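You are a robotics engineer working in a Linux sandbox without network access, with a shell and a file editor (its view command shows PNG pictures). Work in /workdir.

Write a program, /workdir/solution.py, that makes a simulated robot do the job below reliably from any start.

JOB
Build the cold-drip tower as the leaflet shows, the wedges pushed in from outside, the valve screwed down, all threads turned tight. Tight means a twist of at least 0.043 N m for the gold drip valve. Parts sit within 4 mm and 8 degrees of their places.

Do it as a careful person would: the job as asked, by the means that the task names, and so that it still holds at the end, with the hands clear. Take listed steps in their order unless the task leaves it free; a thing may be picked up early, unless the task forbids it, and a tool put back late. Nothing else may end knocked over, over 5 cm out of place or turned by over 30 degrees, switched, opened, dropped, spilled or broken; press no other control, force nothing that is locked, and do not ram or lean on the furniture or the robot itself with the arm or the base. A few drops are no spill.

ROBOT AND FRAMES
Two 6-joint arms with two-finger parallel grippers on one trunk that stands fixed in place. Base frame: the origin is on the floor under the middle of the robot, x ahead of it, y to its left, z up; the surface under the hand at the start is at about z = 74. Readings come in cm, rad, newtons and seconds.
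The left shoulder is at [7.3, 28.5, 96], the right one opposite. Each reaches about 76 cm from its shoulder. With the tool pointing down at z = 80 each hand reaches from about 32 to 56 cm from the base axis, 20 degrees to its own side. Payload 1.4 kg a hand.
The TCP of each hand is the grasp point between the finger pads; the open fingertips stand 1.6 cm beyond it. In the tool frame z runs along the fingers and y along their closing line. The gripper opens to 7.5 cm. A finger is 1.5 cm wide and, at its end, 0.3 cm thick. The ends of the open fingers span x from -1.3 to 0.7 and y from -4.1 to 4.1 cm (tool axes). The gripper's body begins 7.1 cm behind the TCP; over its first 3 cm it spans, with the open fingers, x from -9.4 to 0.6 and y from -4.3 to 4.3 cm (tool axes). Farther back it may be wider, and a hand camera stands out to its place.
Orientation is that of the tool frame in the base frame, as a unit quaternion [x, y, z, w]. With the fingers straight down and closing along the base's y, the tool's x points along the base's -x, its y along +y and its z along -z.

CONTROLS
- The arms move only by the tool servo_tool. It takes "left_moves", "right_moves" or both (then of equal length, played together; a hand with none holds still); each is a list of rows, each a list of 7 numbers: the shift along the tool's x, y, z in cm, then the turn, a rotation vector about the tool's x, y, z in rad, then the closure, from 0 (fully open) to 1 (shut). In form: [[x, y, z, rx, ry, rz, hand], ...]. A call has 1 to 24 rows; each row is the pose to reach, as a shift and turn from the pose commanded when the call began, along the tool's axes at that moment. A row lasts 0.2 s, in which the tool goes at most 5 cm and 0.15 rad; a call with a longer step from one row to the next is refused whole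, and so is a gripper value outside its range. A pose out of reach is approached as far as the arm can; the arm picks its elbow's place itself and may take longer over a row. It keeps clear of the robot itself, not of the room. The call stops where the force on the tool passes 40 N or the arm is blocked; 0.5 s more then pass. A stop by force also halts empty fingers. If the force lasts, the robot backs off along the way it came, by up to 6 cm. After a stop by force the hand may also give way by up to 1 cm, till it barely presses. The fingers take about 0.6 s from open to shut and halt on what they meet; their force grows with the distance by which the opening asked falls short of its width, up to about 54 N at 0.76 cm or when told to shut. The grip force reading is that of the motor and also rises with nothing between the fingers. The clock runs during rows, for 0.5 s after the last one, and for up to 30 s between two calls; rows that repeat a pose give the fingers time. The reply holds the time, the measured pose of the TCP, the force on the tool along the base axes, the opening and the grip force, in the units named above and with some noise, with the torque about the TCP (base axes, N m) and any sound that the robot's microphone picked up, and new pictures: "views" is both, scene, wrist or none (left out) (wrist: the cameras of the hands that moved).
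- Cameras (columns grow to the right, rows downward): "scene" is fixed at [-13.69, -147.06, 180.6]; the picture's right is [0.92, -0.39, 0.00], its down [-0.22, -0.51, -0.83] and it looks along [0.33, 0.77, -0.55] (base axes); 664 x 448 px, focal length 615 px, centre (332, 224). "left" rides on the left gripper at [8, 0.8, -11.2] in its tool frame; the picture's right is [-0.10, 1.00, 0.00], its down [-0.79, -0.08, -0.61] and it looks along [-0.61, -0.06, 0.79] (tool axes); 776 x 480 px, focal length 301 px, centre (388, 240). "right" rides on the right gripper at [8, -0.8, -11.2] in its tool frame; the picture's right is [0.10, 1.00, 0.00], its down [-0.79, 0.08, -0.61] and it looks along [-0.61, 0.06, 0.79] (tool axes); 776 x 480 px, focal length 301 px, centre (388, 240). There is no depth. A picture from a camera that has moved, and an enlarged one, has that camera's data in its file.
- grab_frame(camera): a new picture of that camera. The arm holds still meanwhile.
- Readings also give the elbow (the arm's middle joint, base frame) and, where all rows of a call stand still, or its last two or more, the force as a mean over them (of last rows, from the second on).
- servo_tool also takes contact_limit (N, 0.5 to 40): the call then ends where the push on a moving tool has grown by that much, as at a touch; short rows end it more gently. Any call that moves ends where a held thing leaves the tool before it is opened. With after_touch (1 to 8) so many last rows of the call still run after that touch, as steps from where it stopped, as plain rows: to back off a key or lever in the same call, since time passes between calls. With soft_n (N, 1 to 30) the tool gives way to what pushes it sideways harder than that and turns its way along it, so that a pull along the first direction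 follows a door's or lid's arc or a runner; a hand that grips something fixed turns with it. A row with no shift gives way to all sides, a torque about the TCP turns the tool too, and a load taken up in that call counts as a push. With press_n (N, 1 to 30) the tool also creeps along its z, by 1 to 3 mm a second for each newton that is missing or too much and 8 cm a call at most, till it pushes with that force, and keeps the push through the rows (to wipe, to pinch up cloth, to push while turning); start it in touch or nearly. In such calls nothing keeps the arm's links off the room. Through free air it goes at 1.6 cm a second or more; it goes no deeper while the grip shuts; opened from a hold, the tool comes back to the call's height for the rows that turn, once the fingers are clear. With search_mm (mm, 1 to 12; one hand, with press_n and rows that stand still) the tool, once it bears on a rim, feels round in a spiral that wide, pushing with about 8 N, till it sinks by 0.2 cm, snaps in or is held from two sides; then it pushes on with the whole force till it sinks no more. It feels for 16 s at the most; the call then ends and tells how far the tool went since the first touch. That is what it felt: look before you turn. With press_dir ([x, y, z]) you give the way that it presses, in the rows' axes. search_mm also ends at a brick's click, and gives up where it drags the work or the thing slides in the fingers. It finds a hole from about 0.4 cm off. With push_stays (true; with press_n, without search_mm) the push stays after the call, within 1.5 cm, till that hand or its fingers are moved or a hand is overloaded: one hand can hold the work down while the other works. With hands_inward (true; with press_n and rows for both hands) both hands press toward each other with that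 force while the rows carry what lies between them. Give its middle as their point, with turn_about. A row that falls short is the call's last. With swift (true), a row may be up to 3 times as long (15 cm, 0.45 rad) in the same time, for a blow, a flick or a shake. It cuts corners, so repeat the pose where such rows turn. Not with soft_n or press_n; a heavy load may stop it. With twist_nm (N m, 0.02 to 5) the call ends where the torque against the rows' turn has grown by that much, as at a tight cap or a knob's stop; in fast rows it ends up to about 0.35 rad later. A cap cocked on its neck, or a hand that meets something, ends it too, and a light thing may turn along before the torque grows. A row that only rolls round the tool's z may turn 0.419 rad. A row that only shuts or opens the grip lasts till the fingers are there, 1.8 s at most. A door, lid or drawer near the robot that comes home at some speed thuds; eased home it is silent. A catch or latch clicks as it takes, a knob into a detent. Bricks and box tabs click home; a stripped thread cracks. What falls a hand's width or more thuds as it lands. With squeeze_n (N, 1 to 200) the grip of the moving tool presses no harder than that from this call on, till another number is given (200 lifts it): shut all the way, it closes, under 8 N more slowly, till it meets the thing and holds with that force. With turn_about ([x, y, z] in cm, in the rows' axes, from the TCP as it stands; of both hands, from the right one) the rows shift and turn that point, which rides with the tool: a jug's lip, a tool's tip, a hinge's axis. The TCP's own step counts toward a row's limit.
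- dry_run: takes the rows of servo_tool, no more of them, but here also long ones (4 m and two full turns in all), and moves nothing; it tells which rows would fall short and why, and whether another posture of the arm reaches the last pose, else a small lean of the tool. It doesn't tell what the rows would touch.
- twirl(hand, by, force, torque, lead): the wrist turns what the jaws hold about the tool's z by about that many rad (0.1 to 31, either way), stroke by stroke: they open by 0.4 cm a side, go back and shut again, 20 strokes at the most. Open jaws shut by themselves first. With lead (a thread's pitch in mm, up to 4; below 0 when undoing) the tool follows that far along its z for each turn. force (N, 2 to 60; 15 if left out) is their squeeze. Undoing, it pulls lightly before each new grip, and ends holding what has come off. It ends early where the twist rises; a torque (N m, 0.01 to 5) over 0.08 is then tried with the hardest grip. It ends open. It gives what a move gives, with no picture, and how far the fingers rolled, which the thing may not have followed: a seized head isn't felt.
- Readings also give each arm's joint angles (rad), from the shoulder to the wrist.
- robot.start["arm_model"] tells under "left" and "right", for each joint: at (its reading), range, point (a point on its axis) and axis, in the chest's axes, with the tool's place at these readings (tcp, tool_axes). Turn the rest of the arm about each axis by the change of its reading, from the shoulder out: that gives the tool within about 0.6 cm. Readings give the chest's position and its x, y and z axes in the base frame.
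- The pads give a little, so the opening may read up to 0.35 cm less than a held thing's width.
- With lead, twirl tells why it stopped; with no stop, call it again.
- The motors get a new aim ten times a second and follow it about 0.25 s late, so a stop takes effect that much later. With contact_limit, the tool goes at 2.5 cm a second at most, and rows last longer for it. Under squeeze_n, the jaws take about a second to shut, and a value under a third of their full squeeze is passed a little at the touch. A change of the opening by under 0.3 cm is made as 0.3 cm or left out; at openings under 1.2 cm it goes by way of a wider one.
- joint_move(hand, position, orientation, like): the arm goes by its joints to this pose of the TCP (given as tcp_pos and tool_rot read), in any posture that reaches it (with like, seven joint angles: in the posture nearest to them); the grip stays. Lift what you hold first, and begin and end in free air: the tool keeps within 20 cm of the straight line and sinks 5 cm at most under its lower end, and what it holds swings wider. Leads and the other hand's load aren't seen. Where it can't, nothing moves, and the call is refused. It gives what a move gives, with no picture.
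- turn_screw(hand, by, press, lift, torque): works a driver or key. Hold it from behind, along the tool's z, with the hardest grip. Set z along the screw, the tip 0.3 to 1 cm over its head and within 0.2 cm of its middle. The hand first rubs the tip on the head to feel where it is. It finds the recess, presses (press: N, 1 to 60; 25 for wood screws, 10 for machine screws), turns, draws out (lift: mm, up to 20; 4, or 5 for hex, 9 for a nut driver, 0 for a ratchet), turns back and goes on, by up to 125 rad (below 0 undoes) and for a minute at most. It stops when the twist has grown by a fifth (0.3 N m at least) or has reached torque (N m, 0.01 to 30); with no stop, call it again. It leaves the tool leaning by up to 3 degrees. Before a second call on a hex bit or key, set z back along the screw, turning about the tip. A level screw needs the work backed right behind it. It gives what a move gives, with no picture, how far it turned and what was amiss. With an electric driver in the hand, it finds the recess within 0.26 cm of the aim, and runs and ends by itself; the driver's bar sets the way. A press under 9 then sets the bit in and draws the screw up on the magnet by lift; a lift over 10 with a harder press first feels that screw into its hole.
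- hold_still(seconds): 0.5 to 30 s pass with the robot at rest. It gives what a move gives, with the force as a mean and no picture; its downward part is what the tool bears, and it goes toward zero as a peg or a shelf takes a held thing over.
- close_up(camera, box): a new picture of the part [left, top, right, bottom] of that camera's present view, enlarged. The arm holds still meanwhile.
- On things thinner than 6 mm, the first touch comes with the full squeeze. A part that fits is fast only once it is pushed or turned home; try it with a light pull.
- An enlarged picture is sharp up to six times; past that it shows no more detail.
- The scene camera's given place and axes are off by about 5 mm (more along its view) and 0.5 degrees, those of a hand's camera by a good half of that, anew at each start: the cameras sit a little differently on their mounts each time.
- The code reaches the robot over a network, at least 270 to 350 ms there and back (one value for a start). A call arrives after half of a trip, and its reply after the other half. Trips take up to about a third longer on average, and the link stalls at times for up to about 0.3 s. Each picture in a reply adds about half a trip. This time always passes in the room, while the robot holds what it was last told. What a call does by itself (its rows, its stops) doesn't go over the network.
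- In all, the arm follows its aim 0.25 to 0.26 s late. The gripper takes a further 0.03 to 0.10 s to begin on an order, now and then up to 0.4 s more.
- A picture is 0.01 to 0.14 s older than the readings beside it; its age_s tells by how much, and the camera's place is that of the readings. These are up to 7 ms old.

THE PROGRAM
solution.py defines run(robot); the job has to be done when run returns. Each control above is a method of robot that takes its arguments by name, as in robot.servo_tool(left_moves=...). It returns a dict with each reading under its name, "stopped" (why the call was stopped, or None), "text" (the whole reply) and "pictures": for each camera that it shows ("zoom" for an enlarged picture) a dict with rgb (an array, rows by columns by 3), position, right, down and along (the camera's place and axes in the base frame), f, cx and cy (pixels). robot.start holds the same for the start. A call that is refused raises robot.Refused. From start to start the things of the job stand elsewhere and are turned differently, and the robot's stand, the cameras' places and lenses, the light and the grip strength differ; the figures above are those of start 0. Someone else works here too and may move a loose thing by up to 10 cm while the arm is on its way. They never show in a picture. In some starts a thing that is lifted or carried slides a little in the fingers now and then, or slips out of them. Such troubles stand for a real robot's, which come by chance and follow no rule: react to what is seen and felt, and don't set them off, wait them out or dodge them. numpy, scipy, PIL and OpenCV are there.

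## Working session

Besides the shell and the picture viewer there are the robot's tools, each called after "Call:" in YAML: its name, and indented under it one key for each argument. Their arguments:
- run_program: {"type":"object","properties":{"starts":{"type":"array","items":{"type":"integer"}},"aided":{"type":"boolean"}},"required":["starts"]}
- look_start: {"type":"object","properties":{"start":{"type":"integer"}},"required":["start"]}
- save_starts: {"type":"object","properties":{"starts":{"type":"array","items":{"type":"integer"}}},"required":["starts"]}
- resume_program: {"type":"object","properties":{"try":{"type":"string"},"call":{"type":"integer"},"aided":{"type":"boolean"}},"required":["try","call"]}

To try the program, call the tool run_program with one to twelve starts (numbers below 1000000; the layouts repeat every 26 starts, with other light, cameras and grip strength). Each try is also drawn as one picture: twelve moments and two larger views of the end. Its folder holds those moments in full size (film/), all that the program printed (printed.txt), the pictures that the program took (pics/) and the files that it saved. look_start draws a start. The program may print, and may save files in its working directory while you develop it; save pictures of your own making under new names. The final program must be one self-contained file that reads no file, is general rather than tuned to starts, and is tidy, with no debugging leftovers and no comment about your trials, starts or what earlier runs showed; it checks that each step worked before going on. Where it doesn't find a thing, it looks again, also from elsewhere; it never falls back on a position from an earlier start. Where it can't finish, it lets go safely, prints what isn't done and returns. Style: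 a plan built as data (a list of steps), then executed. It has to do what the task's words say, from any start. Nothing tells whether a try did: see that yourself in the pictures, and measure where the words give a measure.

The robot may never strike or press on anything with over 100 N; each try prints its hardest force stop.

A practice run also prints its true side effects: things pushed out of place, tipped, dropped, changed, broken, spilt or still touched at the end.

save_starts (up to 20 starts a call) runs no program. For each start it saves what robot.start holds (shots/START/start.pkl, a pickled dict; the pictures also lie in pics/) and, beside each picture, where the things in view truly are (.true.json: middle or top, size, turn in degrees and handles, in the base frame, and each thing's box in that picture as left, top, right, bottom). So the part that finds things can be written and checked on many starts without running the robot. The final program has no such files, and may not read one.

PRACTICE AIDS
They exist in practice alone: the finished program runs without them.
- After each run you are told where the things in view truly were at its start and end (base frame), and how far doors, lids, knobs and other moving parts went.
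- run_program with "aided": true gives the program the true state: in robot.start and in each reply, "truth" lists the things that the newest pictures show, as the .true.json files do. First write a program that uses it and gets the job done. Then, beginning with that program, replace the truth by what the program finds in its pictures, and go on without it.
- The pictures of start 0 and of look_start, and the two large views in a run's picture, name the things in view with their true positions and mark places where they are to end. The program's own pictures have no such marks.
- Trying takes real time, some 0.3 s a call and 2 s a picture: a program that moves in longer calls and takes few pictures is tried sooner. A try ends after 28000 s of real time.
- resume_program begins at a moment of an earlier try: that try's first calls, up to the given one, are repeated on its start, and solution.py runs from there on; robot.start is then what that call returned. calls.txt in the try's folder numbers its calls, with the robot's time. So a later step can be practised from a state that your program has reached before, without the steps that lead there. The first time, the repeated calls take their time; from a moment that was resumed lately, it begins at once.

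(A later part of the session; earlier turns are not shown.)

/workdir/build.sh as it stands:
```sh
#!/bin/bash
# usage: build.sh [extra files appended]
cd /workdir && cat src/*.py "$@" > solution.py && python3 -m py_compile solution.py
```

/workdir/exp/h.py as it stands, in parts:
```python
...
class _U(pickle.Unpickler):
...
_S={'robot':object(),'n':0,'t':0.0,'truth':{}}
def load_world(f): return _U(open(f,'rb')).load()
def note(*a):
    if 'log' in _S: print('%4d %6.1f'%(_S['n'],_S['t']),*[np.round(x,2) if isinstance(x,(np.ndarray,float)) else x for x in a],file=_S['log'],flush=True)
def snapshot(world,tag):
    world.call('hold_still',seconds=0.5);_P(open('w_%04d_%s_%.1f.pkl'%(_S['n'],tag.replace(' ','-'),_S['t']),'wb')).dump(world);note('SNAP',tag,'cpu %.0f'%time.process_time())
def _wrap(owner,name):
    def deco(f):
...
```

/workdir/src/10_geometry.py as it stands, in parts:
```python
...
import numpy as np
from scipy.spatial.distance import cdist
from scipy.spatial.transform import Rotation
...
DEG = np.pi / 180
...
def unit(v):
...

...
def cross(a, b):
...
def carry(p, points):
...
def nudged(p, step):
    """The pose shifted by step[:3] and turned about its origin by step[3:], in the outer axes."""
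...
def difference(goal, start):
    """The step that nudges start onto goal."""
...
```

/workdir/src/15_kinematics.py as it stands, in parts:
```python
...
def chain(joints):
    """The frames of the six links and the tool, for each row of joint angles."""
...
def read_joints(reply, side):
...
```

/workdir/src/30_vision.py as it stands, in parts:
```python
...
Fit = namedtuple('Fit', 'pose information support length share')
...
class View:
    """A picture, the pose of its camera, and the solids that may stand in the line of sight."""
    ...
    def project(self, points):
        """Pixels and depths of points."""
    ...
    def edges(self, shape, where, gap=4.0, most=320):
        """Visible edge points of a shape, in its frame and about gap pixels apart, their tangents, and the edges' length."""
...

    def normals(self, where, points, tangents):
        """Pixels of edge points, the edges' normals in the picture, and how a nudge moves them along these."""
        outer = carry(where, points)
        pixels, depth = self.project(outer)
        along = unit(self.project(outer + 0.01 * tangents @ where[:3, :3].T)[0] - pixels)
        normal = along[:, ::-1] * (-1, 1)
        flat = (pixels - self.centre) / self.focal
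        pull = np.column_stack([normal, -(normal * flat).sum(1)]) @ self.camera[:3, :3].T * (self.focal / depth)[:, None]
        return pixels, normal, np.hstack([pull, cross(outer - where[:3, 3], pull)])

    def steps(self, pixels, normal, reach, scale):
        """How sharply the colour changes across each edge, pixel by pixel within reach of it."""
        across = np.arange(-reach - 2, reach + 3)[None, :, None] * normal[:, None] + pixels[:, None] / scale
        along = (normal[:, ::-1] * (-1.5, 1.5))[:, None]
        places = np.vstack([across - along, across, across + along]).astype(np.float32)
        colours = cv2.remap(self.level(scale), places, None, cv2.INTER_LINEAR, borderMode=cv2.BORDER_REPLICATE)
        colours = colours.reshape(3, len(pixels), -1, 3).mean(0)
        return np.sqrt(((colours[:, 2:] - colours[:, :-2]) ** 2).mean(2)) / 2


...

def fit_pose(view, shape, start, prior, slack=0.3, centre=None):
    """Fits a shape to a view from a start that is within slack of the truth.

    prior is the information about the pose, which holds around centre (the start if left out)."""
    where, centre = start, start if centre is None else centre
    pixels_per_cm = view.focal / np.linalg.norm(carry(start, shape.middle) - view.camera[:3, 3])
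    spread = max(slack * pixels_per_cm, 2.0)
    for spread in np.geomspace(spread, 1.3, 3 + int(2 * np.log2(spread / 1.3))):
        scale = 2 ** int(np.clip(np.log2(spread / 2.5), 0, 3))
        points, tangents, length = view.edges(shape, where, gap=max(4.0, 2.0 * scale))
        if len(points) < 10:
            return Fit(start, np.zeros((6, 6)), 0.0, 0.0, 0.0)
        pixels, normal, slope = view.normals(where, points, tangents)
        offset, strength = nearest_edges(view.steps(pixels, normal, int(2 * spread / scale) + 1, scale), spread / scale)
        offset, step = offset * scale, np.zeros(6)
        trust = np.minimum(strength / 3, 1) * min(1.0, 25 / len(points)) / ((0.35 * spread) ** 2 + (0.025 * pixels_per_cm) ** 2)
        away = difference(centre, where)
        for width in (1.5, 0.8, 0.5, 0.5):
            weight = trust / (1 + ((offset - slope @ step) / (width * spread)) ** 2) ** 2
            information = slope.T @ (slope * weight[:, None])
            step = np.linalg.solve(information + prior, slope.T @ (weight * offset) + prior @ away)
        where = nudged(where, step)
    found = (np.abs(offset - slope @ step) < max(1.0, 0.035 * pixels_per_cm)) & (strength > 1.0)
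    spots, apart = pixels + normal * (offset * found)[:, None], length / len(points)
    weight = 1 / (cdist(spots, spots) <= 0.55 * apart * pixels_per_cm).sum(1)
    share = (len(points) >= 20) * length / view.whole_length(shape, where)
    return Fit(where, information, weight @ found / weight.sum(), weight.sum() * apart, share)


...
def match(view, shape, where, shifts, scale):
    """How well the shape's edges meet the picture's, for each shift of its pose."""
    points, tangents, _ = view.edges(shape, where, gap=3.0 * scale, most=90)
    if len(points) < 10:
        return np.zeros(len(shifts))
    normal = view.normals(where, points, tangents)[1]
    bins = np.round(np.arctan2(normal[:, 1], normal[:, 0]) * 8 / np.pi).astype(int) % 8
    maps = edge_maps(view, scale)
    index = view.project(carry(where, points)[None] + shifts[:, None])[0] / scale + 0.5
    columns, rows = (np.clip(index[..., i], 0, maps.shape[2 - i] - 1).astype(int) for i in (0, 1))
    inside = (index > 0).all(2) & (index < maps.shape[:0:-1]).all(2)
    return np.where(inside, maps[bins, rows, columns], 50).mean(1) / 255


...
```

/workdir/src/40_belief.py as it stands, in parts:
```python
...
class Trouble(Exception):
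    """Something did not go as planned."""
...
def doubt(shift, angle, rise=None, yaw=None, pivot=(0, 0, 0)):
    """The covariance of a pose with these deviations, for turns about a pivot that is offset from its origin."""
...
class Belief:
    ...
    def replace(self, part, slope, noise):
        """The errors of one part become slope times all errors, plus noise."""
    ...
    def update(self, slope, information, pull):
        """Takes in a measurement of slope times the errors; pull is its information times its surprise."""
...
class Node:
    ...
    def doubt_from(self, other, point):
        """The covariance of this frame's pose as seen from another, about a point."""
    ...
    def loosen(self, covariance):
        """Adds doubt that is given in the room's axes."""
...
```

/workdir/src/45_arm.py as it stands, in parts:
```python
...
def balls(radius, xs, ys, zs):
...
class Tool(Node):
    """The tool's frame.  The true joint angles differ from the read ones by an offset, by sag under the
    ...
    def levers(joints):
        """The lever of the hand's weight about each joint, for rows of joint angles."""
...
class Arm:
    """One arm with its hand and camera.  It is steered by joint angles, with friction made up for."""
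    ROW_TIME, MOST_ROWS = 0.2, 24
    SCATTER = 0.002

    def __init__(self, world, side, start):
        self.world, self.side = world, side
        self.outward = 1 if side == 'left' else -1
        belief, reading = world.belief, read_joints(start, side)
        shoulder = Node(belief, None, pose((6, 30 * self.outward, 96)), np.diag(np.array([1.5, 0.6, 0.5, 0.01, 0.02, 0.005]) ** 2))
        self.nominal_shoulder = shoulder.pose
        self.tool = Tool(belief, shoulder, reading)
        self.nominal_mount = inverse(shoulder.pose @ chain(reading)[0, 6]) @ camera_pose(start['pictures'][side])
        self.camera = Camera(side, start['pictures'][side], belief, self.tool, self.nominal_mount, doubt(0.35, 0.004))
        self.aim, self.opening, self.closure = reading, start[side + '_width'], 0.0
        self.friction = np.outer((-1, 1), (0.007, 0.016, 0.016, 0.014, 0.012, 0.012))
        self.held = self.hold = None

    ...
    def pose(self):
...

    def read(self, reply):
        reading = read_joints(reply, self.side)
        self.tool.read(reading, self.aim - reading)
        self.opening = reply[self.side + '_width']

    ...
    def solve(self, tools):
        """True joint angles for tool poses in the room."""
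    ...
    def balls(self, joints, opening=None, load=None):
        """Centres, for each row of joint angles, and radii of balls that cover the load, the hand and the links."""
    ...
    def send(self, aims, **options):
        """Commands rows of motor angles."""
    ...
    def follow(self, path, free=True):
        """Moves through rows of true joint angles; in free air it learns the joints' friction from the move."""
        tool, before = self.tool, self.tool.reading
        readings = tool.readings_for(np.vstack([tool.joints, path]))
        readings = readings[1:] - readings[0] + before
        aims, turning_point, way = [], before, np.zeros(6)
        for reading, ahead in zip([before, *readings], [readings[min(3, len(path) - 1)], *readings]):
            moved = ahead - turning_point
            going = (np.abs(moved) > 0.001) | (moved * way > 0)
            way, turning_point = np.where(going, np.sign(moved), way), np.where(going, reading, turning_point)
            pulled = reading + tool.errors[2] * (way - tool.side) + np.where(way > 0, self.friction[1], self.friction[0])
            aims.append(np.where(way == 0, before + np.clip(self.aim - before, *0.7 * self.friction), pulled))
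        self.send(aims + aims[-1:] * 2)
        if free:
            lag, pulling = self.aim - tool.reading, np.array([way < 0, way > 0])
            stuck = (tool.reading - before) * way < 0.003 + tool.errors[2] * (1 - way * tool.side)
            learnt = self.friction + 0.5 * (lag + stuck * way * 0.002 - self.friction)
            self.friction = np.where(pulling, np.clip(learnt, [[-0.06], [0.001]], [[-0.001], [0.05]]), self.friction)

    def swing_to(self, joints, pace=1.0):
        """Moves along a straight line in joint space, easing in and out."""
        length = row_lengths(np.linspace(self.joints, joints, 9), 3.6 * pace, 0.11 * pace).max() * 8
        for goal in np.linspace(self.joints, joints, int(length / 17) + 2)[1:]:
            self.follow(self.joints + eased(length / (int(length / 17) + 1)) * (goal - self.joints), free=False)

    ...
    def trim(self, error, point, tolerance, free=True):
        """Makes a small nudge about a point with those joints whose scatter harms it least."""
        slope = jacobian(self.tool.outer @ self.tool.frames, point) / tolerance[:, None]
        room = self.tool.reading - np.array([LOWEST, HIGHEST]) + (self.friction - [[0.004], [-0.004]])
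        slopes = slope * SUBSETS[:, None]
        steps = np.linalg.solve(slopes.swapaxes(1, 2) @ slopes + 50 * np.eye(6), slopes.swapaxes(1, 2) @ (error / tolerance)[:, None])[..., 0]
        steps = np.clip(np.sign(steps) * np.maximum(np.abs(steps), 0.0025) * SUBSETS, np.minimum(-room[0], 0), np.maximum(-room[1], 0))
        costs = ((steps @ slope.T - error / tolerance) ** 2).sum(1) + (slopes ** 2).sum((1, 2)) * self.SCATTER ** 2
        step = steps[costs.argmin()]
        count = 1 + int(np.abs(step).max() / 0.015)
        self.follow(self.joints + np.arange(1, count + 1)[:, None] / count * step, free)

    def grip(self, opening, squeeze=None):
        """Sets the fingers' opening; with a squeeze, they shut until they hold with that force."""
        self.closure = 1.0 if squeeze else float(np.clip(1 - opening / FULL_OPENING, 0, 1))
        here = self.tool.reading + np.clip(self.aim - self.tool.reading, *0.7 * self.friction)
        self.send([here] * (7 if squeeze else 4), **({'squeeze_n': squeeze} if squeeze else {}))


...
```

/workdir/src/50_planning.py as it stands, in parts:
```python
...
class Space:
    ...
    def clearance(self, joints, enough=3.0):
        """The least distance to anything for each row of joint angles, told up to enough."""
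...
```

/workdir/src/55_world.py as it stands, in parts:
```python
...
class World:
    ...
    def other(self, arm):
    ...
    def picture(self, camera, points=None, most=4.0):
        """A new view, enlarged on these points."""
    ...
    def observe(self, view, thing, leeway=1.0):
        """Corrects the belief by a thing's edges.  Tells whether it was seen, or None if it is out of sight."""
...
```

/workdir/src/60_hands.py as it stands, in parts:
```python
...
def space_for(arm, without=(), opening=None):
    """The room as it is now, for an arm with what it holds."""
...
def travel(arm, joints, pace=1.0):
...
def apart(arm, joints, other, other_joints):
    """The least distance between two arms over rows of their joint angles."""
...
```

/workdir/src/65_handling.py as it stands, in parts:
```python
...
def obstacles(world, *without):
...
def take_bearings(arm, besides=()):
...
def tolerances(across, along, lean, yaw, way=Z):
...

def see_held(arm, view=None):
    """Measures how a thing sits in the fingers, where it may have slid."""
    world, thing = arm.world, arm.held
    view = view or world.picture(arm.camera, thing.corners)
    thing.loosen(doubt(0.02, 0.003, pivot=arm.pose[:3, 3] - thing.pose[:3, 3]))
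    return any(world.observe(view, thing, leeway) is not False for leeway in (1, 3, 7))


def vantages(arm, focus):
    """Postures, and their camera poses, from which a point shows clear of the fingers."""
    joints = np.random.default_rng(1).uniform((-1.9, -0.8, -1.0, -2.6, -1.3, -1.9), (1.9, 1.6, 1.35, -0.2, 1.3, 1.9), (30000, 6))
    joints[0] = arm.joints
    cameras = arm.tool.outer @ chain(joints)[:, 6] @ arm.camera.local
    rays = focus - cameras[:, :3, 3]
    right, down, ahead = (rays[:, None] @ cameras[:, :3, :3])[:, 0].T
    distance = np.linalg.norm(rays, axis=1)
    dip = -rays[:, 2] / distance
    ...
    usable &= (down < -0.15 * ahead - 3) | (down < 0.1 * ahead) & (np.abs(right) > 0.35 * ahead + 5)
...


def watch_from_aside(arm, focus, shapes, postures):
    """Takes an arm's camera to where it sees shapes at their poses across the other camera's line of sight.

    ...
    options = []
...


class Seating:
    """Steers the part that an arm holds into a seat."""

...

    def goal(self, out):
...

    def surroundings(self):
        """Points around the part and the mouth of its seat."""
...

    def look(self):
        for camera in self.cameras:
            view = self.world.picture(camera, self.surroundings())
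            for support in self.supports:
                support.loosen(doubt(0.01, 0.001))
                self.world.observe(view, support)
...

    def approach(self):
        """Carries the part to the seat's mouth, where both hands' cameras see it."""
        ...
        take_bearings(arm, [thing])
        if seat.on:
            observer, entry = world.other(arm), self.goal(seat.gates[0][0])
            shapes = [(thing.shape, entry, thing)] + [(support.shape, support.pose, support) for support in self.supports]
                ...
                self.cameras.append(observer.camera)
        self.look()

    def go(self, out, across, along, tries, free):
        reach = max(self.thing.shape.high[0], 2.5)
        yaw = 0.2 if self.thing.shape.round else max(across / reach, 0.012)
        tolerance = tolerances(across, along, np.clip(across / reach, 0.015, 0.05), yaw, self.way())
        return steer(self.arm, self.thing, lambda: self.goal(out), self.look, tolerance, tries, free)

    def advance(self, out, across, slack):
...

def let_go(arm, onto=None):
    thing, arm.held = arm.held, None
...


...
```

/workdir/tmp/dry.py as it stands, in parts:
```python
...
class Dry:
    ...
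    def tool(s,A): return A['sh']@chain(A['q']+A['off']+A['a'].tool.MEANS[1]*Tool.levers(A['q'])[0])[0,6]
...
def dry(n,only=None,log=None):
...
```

```bash
cd /workdir && cat > tmp/ed.py <<'E'
def sub(f,a,b,n=1):
    p='/workdir/src/'+f;s=open(p).read()
    assert s.count(a)>=1,(f,a[:60]);assert n!=1 or s.count(a)==1,('many',f,a[:60])
    open(p,'w').write(s.replace(a,b))
def between(f,a,b,new):
    p='/workdir/src/'+f;s=open(p).read();i=s.index(a);j=s.index(b,i+1) if b else len(s)
    open(p,'w').write(s[:i]+new+s[j:])
E
grep -n "normals(" src/*.py; cat > tmp/e.py <<'E'
exec(open('/workdir/tmp/ed.py').read())
# friction
sub('45_arm.py','''    SCATTER = 0.002
''','''    SCATTER = 0.002
    DRAG_PER_LEVER = np.array([0, 0.55, 0.35, 0.4, 0.5, 0]) * 1e-3
''')
sub('45_arm.py','''        self.friction = np.outer((-1, 1), (0.007, 0.016, 0.016, 0.014, 0.012, 0.012))
''','''        self.drag = np.outer((-1, 1), (0.006, -0.0005, 0.006, 0.0115, 0.0125, 0.012))
''')
sub('45_arm.py','''    def read(self, reply):
        reading = read_joints(reply, self.side)
''','''    def friction(self, reading):
        """How far each joint trails its aim on the way down and on the way up; it grows with the joint's load."""
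        return self.drag + np.outer((-1, 1), self.DRAG_PER_LEVER * np.abs(Tool.levers(reading)[0]))

    def resting_aim(self):
        """An aim at which the joints stay where they are."""
        return self.tool.reading + np.clip(self.aim - self.tool.reading, *0.65 * self.friction(self.tool.reading))

    def read(self, reply):
        reading = read_joints(reply, self.side)
''')
between('45_arm.py','''        aims, turning_point, way = [], before, np.zeros(6)''','''    def swing_to''','''        aims, turning_point, way, resting = [], before, np.zeros(6), self.resting_aim()
        for row, (reading, ahead) in enumerate(zip([before, *readings], [readings[min(3, len(path) - 1)], *readings])):
            moved = ahead - turning_point
            going = (np.abs(moved) > 0.001) | (moved * way > 0)
            way, turning_point = np.where(going, np.sign(moved), way), np.where(going, reading, turning_point)
            friction = self.friction(reading)
            pull = tool.errors[2] * (way - tool.side) + np.where(way > 0, friction[1], friction[0])
            aims.append(np.where(way == 0, resting, reading + pull * min(0.55 + 0.15 * row, 1)))
        self.send(aims + aims[-1:] * 2)
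        if free:
            stuck = (tool.reading - before) * way < 0.001 + tool.errors[2] * (1 - way * tool.side)
            surprise = np.clip(self.aim - tool.reading + stuck * way * 0.003 - friction, -0.012, 0.012)
            self.drag += 0.3 * surprise * [way < 0, way > 0]

''')
sub('45_arm.py','''(self.friction - [[0.004], [-0.004]])''','''(self.friction(self.tool.reading) - [[0.004], [-0.004]])''')
sub('45_arm.py','''        count = 1 + int(np.abs(step).max() / 0.015)''','''        count = 4 + int(np.abs(step).max() / 0.015)''')
sub('45_arm.py','''        here = self.tool.reading + np.clip(self.aim - self.tool.reading, *0.7 * self.friction)
        self.send([here] * ''','''        self.send([self.resting_aim()] * ''')
# swelling
between('30_vision.py','''    def normals(self''','''    def steps(''','''    def normals(self, shape, where, points, tangents):
        """Pixels of edge points, the edges' normals in the picture, and how far the points move along these
        for a nudge and for a likely error of the shape's size along each axis."""
        outer = carry(where, points)
        pixels, depth = self.project(outer)
        along = unit(self.project(outer + 0.01 * tangents @ where[:3, :3].T)[0] - pixels)
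        normal = along[:, ::-1] * (-1, 1)
        flat = (pixels - self.centre) / self.focal
        pull = np.column_stack([normal, -(normal * flat).sum(1)]) @ self.camera[:3, :3].T * (self.focal / depth)[:, None]
        swelling = pull @ where[:3, :3] * np.sign(points - shape.middle)
        if shape.round:
            swelling[:, :2] = (pull @ where[:3, :3] * unit(points * (1, 1, 0))).sum(1, keepdims=True) * (1, 0)
        return pixels, normal, np.hstack([pull, cross(outer - where[:3, 3], pull), swelling * (0.02 + 0.2 * depth / self.focal)[:, None]])

''')
sub('30_vision.py','''def fit_pose(view''','''def size_aside(information):
    """The information about a pose that is left if the shape's size is in doubt."""
    return information[:6, :6] - information[:6, 6:] @ np.linalg.solve(information[6:, 6:] + np.eye(3), information[6:, :6])


def fit_pose(view''')
sub('30_vision.py','''view.normals(where, points, tangents)
        offset, strength''','''view.normals(shape, where, points, tangents)
        offset, strength''')
sub('30_vision.py','''offset * scale, np.zeros(6)''','''offset * scale, np.zeros(9)''')
sub('30_vision.py','''        away = difference(centre, where)
''','''        away = np.pad(difference(centre, where), (0, 3))
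''')
sub('30_vision.py','''    where, centre = start, start if centre is None else centre
''','''    where, centre, prior = start, start if centre is None else centre, block_diag(prior, np.eye(3))
''')
sub('30_vision.py','''        where = nudged(where, step)
    found''','''        where = nudged(where, step[:6])
    found''')
sub('30_vision.py','''    return Fit(where, information, weight''','''    return Fit(where, size_aside(information), weight''')
sub('30_vision.py','''view.normals(where, points, tangents)[1]''','''view.normals(shape, where, points, tangents)[1]''')
sub('10_geometry.py','''from scipy.spatial.distance''','''from scipy.linalg import block_diag
from scipy.spatial.distance''')
# observer
between('65_handling.py','''def watch_from_aside''','''class Seating''','''def promise(view, shape, where, foci):
    """The information about a shape's pose, about the middle of some points, that close pictures of these would give."""
    points, tangents, length = view.edges(shape, where, gap=2.0, most=120)
    near = cdist(carry(where, points), foci).min(1) < 6
    if near.sum() < 4:
        return np.zeros((6, 6))
    slope = view.normals(shape, where, points[near], tangents[near])[2]
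    slope[:, 3:6] += cross(where[:3, 3] - foci.mean(0), slope[:, :3])
    blur = 0.15 + 0.025 * view.focal / np.linalg.norm(foci.mean(0) - view.camera[:3, 3])
    return size_aside(slope.T @ slope * min(length / len(points), 25 / near.sum()) / blur ** 2)


def watch_from_aside(arm, foci, entry, supports, postures):
    """Takes an arm's camera to where it best measures the other arm's part, at an entry pose, against its supports.

    The other arm is going to pass the postures.  Tells whether there is such a place."""
    world, busy, focus = arm.world, arm.world.other(arm), foci.mean(0)
    joints, cameras = vantages(arm, focus)
    centres, radii = busy.balls(postures[-1])
    ray = unit(focus - carry(busy.tool.outer @ chain(postures[-1])[0, 6], busy.camera.local[:3, 3]))
    rays = focus - cameras[:, :3, 3]
    merits = (np.linalg.norm(cross(ray, unit(rays) * (1, 1, 0)), axis=1) + 0.5) / np.sqrt(np.linalg.norm(rays, axis=1))
    merits *= np.exp(-0.06 * np.abs(joints - arm.joints).sum(1)) * (space_for(arm).clearance(joints, 4.0) > 3.5)
    known = np.linalg.inv(9 * busy.held.doubt_from(supports[0], busy.held.pose[:3, 3]) + doubt(0.1, 0.01))
    poses, options = {**obstacles(world), busy.held: entry}, []
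    for i in itertools.islice((i for i in np.argsort(-merits) if merits[i] and apart(arm, joints[i], busy, postures) > 7), 50):
        view = View(arm.camera.lens, cameras[i])
        view.balls, promises = np.column_stack([centres[0], np.maximum(radii, 0.3)]), []
        for thing in (busy.held, *supports):
            view.solids = [(other.shape, where) for other, where in poses.items() if other is not thing]
            promises.append(promise(view, thing.shape, poses[thing], foci))
        part, place = promises[0], sum(promises[1:]) + np.linalg.inv(doubt(0.3, 0.006))
        left = np.diag(np.linalg.inv(known + part @ np.linalg.solve(part + place, place)))
        options.append((left @ (1, 1, 0.5, 9, 9, 9 * (not busy.held.shape.round)) / np.sqrt(merits[i]), i))
    for _, i in sorted(options)[:3]:
        try:
            travel(arm, joints[i])
            return True
        except Blocked:
            continue
    return False


''')
between('65_handling.py','''    def surroundings(self)''','''    def approach(self)''','''    def foci(self, out):
        """Where the part, some way out, meets each of its supports."""
        frames = [support.pose for support in self.supports] or [np.eye(4)]
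        return np.array([carry(frame @ self.seat.local, out * self.seat.way) for frame in frames])

    def views(self):
        """Close views, from each camera, of where the part meets its seat, with the supports seen in them."""
        out = self.out()
        reach = np.vstack([np.eye(3), -np.eye(3)]) * (4.5 if self.supports else self.thing.shape.radius + 3)
        for camera in self.cameras:
            for near, far in zip(self.foci(min(out, self.seat.gates[0][0])), self.foci(out + 1.5)):
                view = self.world.picture(camera, np.vstack([near + reach, far + reach, self.thing.pose[:3, 3] + (near - self.foci(0).mean(0)) * (1, 1, 0)]))
                for support in self.supports:
                    self.world.observe(view, support)
                yield view

    def look(self):
        may_have_slid(self.arm)
        for support in self.supports:
            support.loosen(doubt(0.015, 0.0015))
        for view in self.views():
            any(self.world.observe(view, self.thing, leeway) is not False for leeway in (1, 3, 7))

''')
between('65_handling.py','''def see_held''','''def vantages''','''def may_have_slid(arm):
    arm.held.loosen(doubt(0.025, 0.004, pivot=arm.pose[:3, 3] - arm.held.pose[:3, 3]))


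def see_held(arm):
    """Measures how a thing sits in the fingers."""
    may_have_slid(arm)
    view = arm.world.picture(arm.camera, arm.held.corners)
    return any(arm.world.observe(view, arm.held, leeway) is not False for leeway in (1, 3, 7))


''')
between('65_handling.py','''        if seat.on:
            observer, entry''','''    def go(self''','''        self.look()
        observer, gate = world.other(arm), seat.gates[0][0]
        if seat.on and watch_from_aside(observer, self.foci(gate), self.goal(gate + 0.3), self.supports, postures):
            take_bearings(observer, [thing])
            self.cameras.append(observer.camera)
            self.look()

''')
sub('65_handling.py','''        tolerance = tolerances(across, along, np.clip(across / reach, 0.015, 0.05), yaw, self.way())''',
'''        lean = np.clip(across / max(reach, self.thing.shape.high[2] / 2), 0.015, 0.05)
        tolerance = tolerances(across, along, lean, yaw, self.way())''')
between('65_handling.py','''        for camera in self.cameras:
            view = world.picture(camera, self.surroundings())
            for support in self.supports:
                world.observe''','''def let_go''','''        for view in self.views():
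            any(world.observe(view, thing, leeway) for leeway in (1, 3))
        error = difference(self.goal(self.seat.short), thing.pose)
        if np.linalg.norm(error[:3]) > 0.35 + self.seat.short or np.linalg.norm(error[3:5]) > 6 * DEG:
            raise Trouble(f'the {thing.kind} does not sit in its place')
        if self.supports and not self.seat.short:
            firmness = np.linalg.inv(doubt(0.08, 0.01, rise=0.03, yaw=1.0 if thing.shape.round else 0.02))
            slope = thing.slope(thing.pose[:3, 3]) - self.supports[0].slope(thing.pose[:3, 3])
            world.belief.update(slope, firmness, firmness @ error)


''')
E
python3 tmp/e.py && cat tmp/dry.py | head -70 && cat tmp/lw.py
```

```text
src/30_vision.py:83:    def normals(self, where, points, tangents):
src/30_vision.py:126:        pixels, normal, slope = view.normals(where, points, tangents)
src/30_vision.py:163:    normal = view.normals(where, points, tangents)[1]
"""dry sim: kinematics with friction, synthetic fits, no contacts"""
exec(open('/workdir/tmp/fake.py').read())
exec(open('/workdir/exp/h.py').read())
import copy
class Dry:
    class Refused(Exception):pass
    def __init__(s,w,seed=0):
        s.w=w;s.rng=np.random.default_rng(seed);s.t=0;s.n=0;s.true={t:t.pose for t in w.things};s.low=(9,'')
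        s.A={a.side:dict(a=a,aim=a.aim.copy(),q=a.tool.reading.copy(),w=a.opening,off=a.tool.errors[0]+s.rng.normal(size=6)*.004,sh=a.tool.outer,held=None,mount=a.camera.local) for a in w.arms}
    def tool(s,A): return A['sh']@chain(A['q']+A['off']+A['a'].tool.MEANS[1]*Tool.levers(A['q'])[0])[0,6]
    def reply(s):
        r={'stopped':None,'time':s.t}
        for k,A in s.A.items():
            g=1 if k=='right' else -1;raw=A['q']*(g,1,1,1,-g,-g)+np.pi/2*np.array([0,0,1,1,1,0]);r[k+'_joint angles']=np.insert(raw,2,0);r[k+'_width']=A['w'];r[k+'_force']=[0,0,0];r[k+'_torque']=[0,0,0]
        return r
    def joint_move(s,hand,**k): s.A[hand]['aim']=s.A[hand]['q'].copy();s.t+=1;return s.reply()
    def hold_still(s,seconds): s.t+=seconds;return s.reply()
    def servo_tool(s,left_moves=None,right_moves=None,**k):
        for side,rows in (('left',left_moves),('right',right_moves)):
            if rows is None: continue
            A=s.A[side];T0=chain(A['aim'])[0,6];prev=np.eye(4);band=np.array([8,16,17,14,12,12])*1e-3;s.t+=.2*len(rows)+.85;assert len(rows)<=24
            for r in rows:
                M=pose(r[:3],turn(r[3:6]));d=difference(M,prev);prev=M;assert np.linalg.norm(d[:3])<=5 and np.linalg.norm(d[3:])<=.15,d
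                A['aim']=joints_for(T0@M);assert np.isfinite(A['aim']).all()
                q=np.clip(A['q'],A['aim']-band,A['aim']+band);A['q']=q+(np.abs(q-A['q'])>1e-4)*s.rng.normal(size=6)*.001*(r is rows[-1] or r is rows[-3])
                if A['held']: s.true[A['held'][0]]=s.tool(A)@A['held'][1]
            c=rows[-1][6];T=s.tool(A)
            if c<1: A['w']=7.5*(1-c);A['held']=None
            elif not A['held']:
                t=min(s.true,key=lambda t:t.shape.distance(carry(inverse(s.true[t])@T,PAD[None]))[0]+9*(t.kind not in GRASPS));A['held']=(t,inverse(T)@s.true[t]);A['w']=min(GRASPS[t.kind],key=lambda g:np.abs(g.tool[2,3]-(inverse(s.true[t])@T)[2,3])).width-.1
        return s.reply()
    def pic(s,camera,box=None):
        s.t+=.45;s.n+=1;cam=s.w.scene if camera=='scene' else s.A[camera]['a'].camera;p=dict(cam.lens);H,W=p['rgb'].shape[:2]
        if camera!='scene':
            A=s.A[camera];C=A['a'].nominal_shoulder@chain(A['q'])[0,6]@A['a'].nominal_mount;p.update(position=C[:3,3],right=C[:3,0],down=C[:3,1],along=C[:3,2])
        if box: z=W/(box[2]-box[0]);p.update(f=p['f']*z,cx=(p['cx']-box[0])*z,cy=(p['cy']-box[1])*z)
        return p
    def grab_frame(s,camera): return {'pictures':{camera:s.pic(camera)}}
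    def close_up(s,camera,box): return {'pictures':{'zoom':s.pic(camera,box)}}
def dry_fit(w,view,shape,where,cov,thing=None):
    R=w.robot;view.camera=view.source.pose;view.solids=[(t.shape,t.pose) for t in w.things if t is not thing];prior=np.linalg.inv(cov+1e-8*np.eye(6))
    A=R.A.get(view.source.name);C=R.tool(A)@A['mount'] if A else view.camera;seen=view.camera@inverse(C)@R.true[thing]
    if shape.round: seen=seen@turns_of(thing.kind)[0]@flat_pose(0,0,yaw_of(inverse(seen)@where),0)
    else: seen=min(seen@turns_of(thing.kind),key=lambda p:np.linalg.norm(difference(p,where)))
    P,T,L=view.edges(shape,where)
    if len(P)<10: f=Fit(where,np.zeros((6,6)),0,0,0)
    else:
        S=view.normals(where,P,T)[2];ppc=view.focal/np.linalg.norm(carry(where,shape.middle)-view.camera[:3,3]);I=S.T@S*min(1,25/len(P))/(.2+(.025*ppc)**2)
        f=Fit(nudged(where,np.linalg.solve(I+prior,I@difference(seen,where))),I,.9,L,(len(P)>=20)*L/view.whole_length(shape,where))
    _S['fit']=f;_S['cov']=cov;return f,prior
World.fit=dry_fit;World.search_with=lambda w,c:None
def dry(n,only=None,log=None):
    w=load_world('/workdir/tmp/W/%s.pkl'%n);w.placed={};w.last_seen={}
    for a in w.arms: a.hold=None
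    R=w.robot=Dry(w);_S.update(log=open('/workdir/tmp/dry%s.txt'%n,'w'),n=0);globals()['snapshot']=lambda w,tag:note('SNAP',tag,'cpu %.0f'%time.process_time());t0=time.time();bad=[]
    for i,st in enumerate(PLAN):
        if i and (only is None or i in only):
            if not carry_out(w,st): bad.append(st.name);break
    return '%s: robot %.0fs pics %d cpu %.0fs %s'%(n,R.t,R.n,time.time()-t0,bad)
if __name__=='__main__':
    from multiprocessing import Pool
    np.set_printoptions(suppress=True,linewidth=200)
    if len(sys.argv)==2: print(dry(sys.argv[1]))
    else:
        with Pool(2) as p:
            for r in p.imap(dry,sys.argv[1:]): print(r,flush=True)
exec(open('/workdir/tmp/fake.py').read())
exec(open('/workdir/exp/h.py').read().split("def note")[0])
def records(d):
    out=[];f=open(d+'/obs.pkl','rb')
    while True:
        try: out.append(pickle.load(f))
        except Exception: return out
def truth_of(n): return [(NAMES[t['name']],np.array(t['centre']),t) for t in layout(n%26) if t['name'] in NAMES]
```

```bash
cd /workdir && cat > tmp/e.py <<'E'
exec(open('/workdir/tmp/ed.py').read())
between('65_handling.py','''        out = self.out()
        reach = np.vstack''','''                for support in self.supports:
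                    self.world.observe(view, support)
                yield''','''        mouths = self.foci(min(self.out(), self.seat.gates[0][0]))
        offset = self.thing.pose[:3, 3] + 1.5 * self.way() - mouths.mean(0)
        reach = np.vstack([np.eye(3), -np.eye(3)]) * (4.5 if self.supports else self.thing.shape.radius + 3)
        for camera in self.cameras:
            for mouth in mouths:
                view = self.world.picture(camera, np.vstack([mouth + reach, mouth + offset + reach]))
''')
sub('65_handling.py','''        if self.supports and not self.seat.short:''','''        if len(self.supports) == 1 and not self.seat.short:''')
E
python3 tmp/e.py && sed -i 's/S=view.normals(where,P,T)\[2\]/S=view.normals(shape,where,P,T)[2]/; s/I=S.T@S\*min(1,25\/len(P))\/(.2+(.025\*ppc)\*\*2)/I=size_aside(S.T@S*min(1,25\/len(P))\/(.2+(.025*ppc)**2))/' tmp/dry.py && python3 - <<'E'
s=open('/workdir/exp/h.py').read()
s=s.replace("def load_world(f): return _U(open(f,'rb')).load()","""def load_world(f):
    w=_U(open(f,'rb')).load()
    for a in w.arms:
        a.__dict__.pop('friction',None)
        if not hasattr(a,'drag'): a.drag=np.outer((-1, 1), (0.006, -0.0005, 0.006, 0.0115, 0.0125, 0.012))
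    return w""")
open('/workdir/exp/h.py','w').write(s)
s=open('/workdir/tmp/dry.py').read()
s=s.replace("band=np.array([8,16,17,14,12,12])*1e-3","band=np.array([6,-.5,6,11.5,12.5,12])*1e-3+Arm.DRAG_PER_LEVER*np.abs(Tool.levers(A['q'])[0])")
open('/workdir/tmp/dry.py','w').write(s)
E
timeout 560 python3 tmp/dry.py 1 2; grep -c steer tmp/dry1.txt; grep -v steer tmp/dry1.txt | head -30; ./build.sh exp/h.py; ls runs/019_start1/*.pkl
```

```text
1: robot 1196s pics 406 cpu 23s []
2: robot 1070s pics 388 cpu 19s []
124
   0    0.0 STEP set the base
   0    0.0 SNAP set the base cpu 0
   0    0.0 STEP first upright
   0    0.0 PICK upright left cost 0.57 tilt 40 [58.36 22.79 86.31]
  14   24.2   held [-0.04 -0.04 -0.06 -1.14 -0.44 -1.52] w 1.1
  14   24.2 PLACE first upright
  25   43.3   cams [[25.0, -2.0, 100.0], [39.0, -45.0, 110.0]]
  44   66.1   check [-0.9 -0.3 -0.3 -0.2  2.1 -0.7] :bas90 l:upr90 r:bas90 r:upr90
  44   66.1 SNAP first upright cpu 1
  44   66.1 STEP second upright
  44   66.1 PICK upright left cost 0.72 tilt 55 [59.38 13.84 86.3 ]
  58   91.9   held [-0.25  0.26  0.05 -0.6  -0.65  0.32] w 1.1
  58   91.9 PLACE second upright
  67  106.0   cams [[39.0, -1.0, 95.0], [22.0, -26.0, 94.0]]
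  83  125.1   check [-1.  -0.2 -0.4 -0.7  1.2 -1.5] :bas90 l:upr90 r:bas90 r:upr90
  83  125.1 SNAP second upright cpu 2
  83  125.1 STEP dish
  83  125.1 PICK dish right cost 1.25 tilt 30 [ 36.87 -33.4   74.74]
  96  148.2   held [-0.03 -0.23 -0.12 -1.13 -1.07  1.29] w 5.7
  96  148.2 PLACE dish
 108  173.5   cams [[32.0, -44.0, 84.0], [20.0, 4.0, 101.0]]
 125  200.5   check [ -0.   -0.   -0.3  -5.    4.3 -14.9] :bas90 r:dis90 l:bas90 l:dis90
 125  200.5 SNAP dish cpu 3
 125  200.5 STEP carafe
 125  200.5 PICK carafe right cost 0.31 tilt 20 [ 22.53 -46.95  77.1 ]
 138  223.0   held [ 0.11 -0.13 -0.07 -0.12 -1.27  1.6 ] w 4.9
 138  223.0 PLACE carafe
 150  249.9   cams [[32.0, -27.0, 104.0], [32.0, 13.0, 102.0]]
 167  276.8   check [ 0.1  0.1 -0.3 -1.9 -1.2  0.9] :dis90 r:car90 l:dis90 l:car90
 167  276.8 SNAP carafe cpu 4
runs/019_start1/obs.pkl
runs/019_start1/w_0103_look-over-the-table_110.8.pkl
runs/019_start1/w_0104_set-the-base_112.1.pkl
runs/019_start1/w_0142_first-upright_172.6.pkl
```

Call:
resume_program:
  try: "019_start1"
  call: 104

```text
start 1: the program ran to its end; ended at 615 s after 354 calls; force stops 0; side effects: dt carafe is still touched; dt upright1 is still touched; picture: runs/023_start1/film.png
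truly, at the start (base frame, cm): walnut tower base middle [32.1, -15.6, 75.0], turned -179.0 degrees; walnut upright middle [59.0, 23.0, 86.3], turned -83.0 degrees; bamboo wedge middle [29.9, -27.2, 74.9], turned 36.0 degrees; walnut upright middle [60.1, 14.0, 86.3], turned -83.0 degrees; bamboo wedge middle [37.7, -42.7, 74.9], turned -123.0 degrees; short walnut shelf middle [28.5, 24.4, 75.6], turned -97.0 degrees; long walnut shelf middle [29.4, 1.0, 74.6], turned 161.0 degrees; gold drip dish middle [37.9, -33.1, 74.7], turned -64.0 degrees; small glass carafe middle [23.7, -46.7, 77.1], turned 171.0 degrees; white carafe collar middle [28.5, -58.1, 74.9], turned -112.0 degrees; short brewing glass middle [50.7, -21.6, 76.6], turned -37.0 degrees; steel tea basket middle [55.9, -33.4, 76.3], turned 91.0 degrees; white drip spreader middle [56.5, -43.3, 75.0], turned 107.0 degrees; tall blue water glass middle [51.3, 1.0, 77.7], turned 73.0 degrees; round walnut lid middle [47.7, -32.1, 74.8], turned 99.0 degrees; gold drip valve middle [40.5, -55.1, 74.8], turned -11.0 degrees
truly, at the end (base frame, cm): walnut tower base middle [32.8, -13.0, 75.0], turned -167.0 degrees; walnut upright middle [25.8, -14.6, 86.3], turned -167.0 degrees; bamboo wedge middle [29.9, -27.2, 74.9], turned 36.0 degrees; walnut upright middle [40.2, -11.1, 86.3], turned -167.0 degrees; bamboo wedge middle [37.7, -42.7, 74.9], turned -123.0 degrees; short walnut shelf middle [28.5, 24.4, 75.6], turned -97.0 degrees; long walnut shelf middle [29.4, 1.0, 74.6], turned 161.0 degrees; gold drip dish middle [32.7, -13.1, 76.2], turned 1.0 degrees; small glass carafe middle [34.5, -12.0, 81.7], turned -116.0 degrees; white carafe collar middle [28.5, -58.1, 74.9], turned -112.0 degrees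; short brewing glass middle [50.7, -21.6, 76.6], turned -37.0 degrees; steel tea basket middle [55.9, -33.4, 76.3], turned 91.0 degrees; white drip spreader middle [56.5, -43.3, 75.0], turned 107.0 degrees; tall blue water glass middle [51.3, 1.0, 77.7], turned 73.0 degrees; round walnut lid middle [47.7, -32.1, 74.8], turned 99.0 degrees; gold drip valve middle [40.5, -55.1, 74.8], turned -11.0 degrees
carafe: the right arm was stopped: stopped in row 9 (right hand): the arm was blocked (forearm on something outside); the commanded pose is now the measured one
Not done: carafe, collar, short shelf, brewing glass, basket, spreader, long shelf, first wedge, second wedge, blue glass, lid, valve
```

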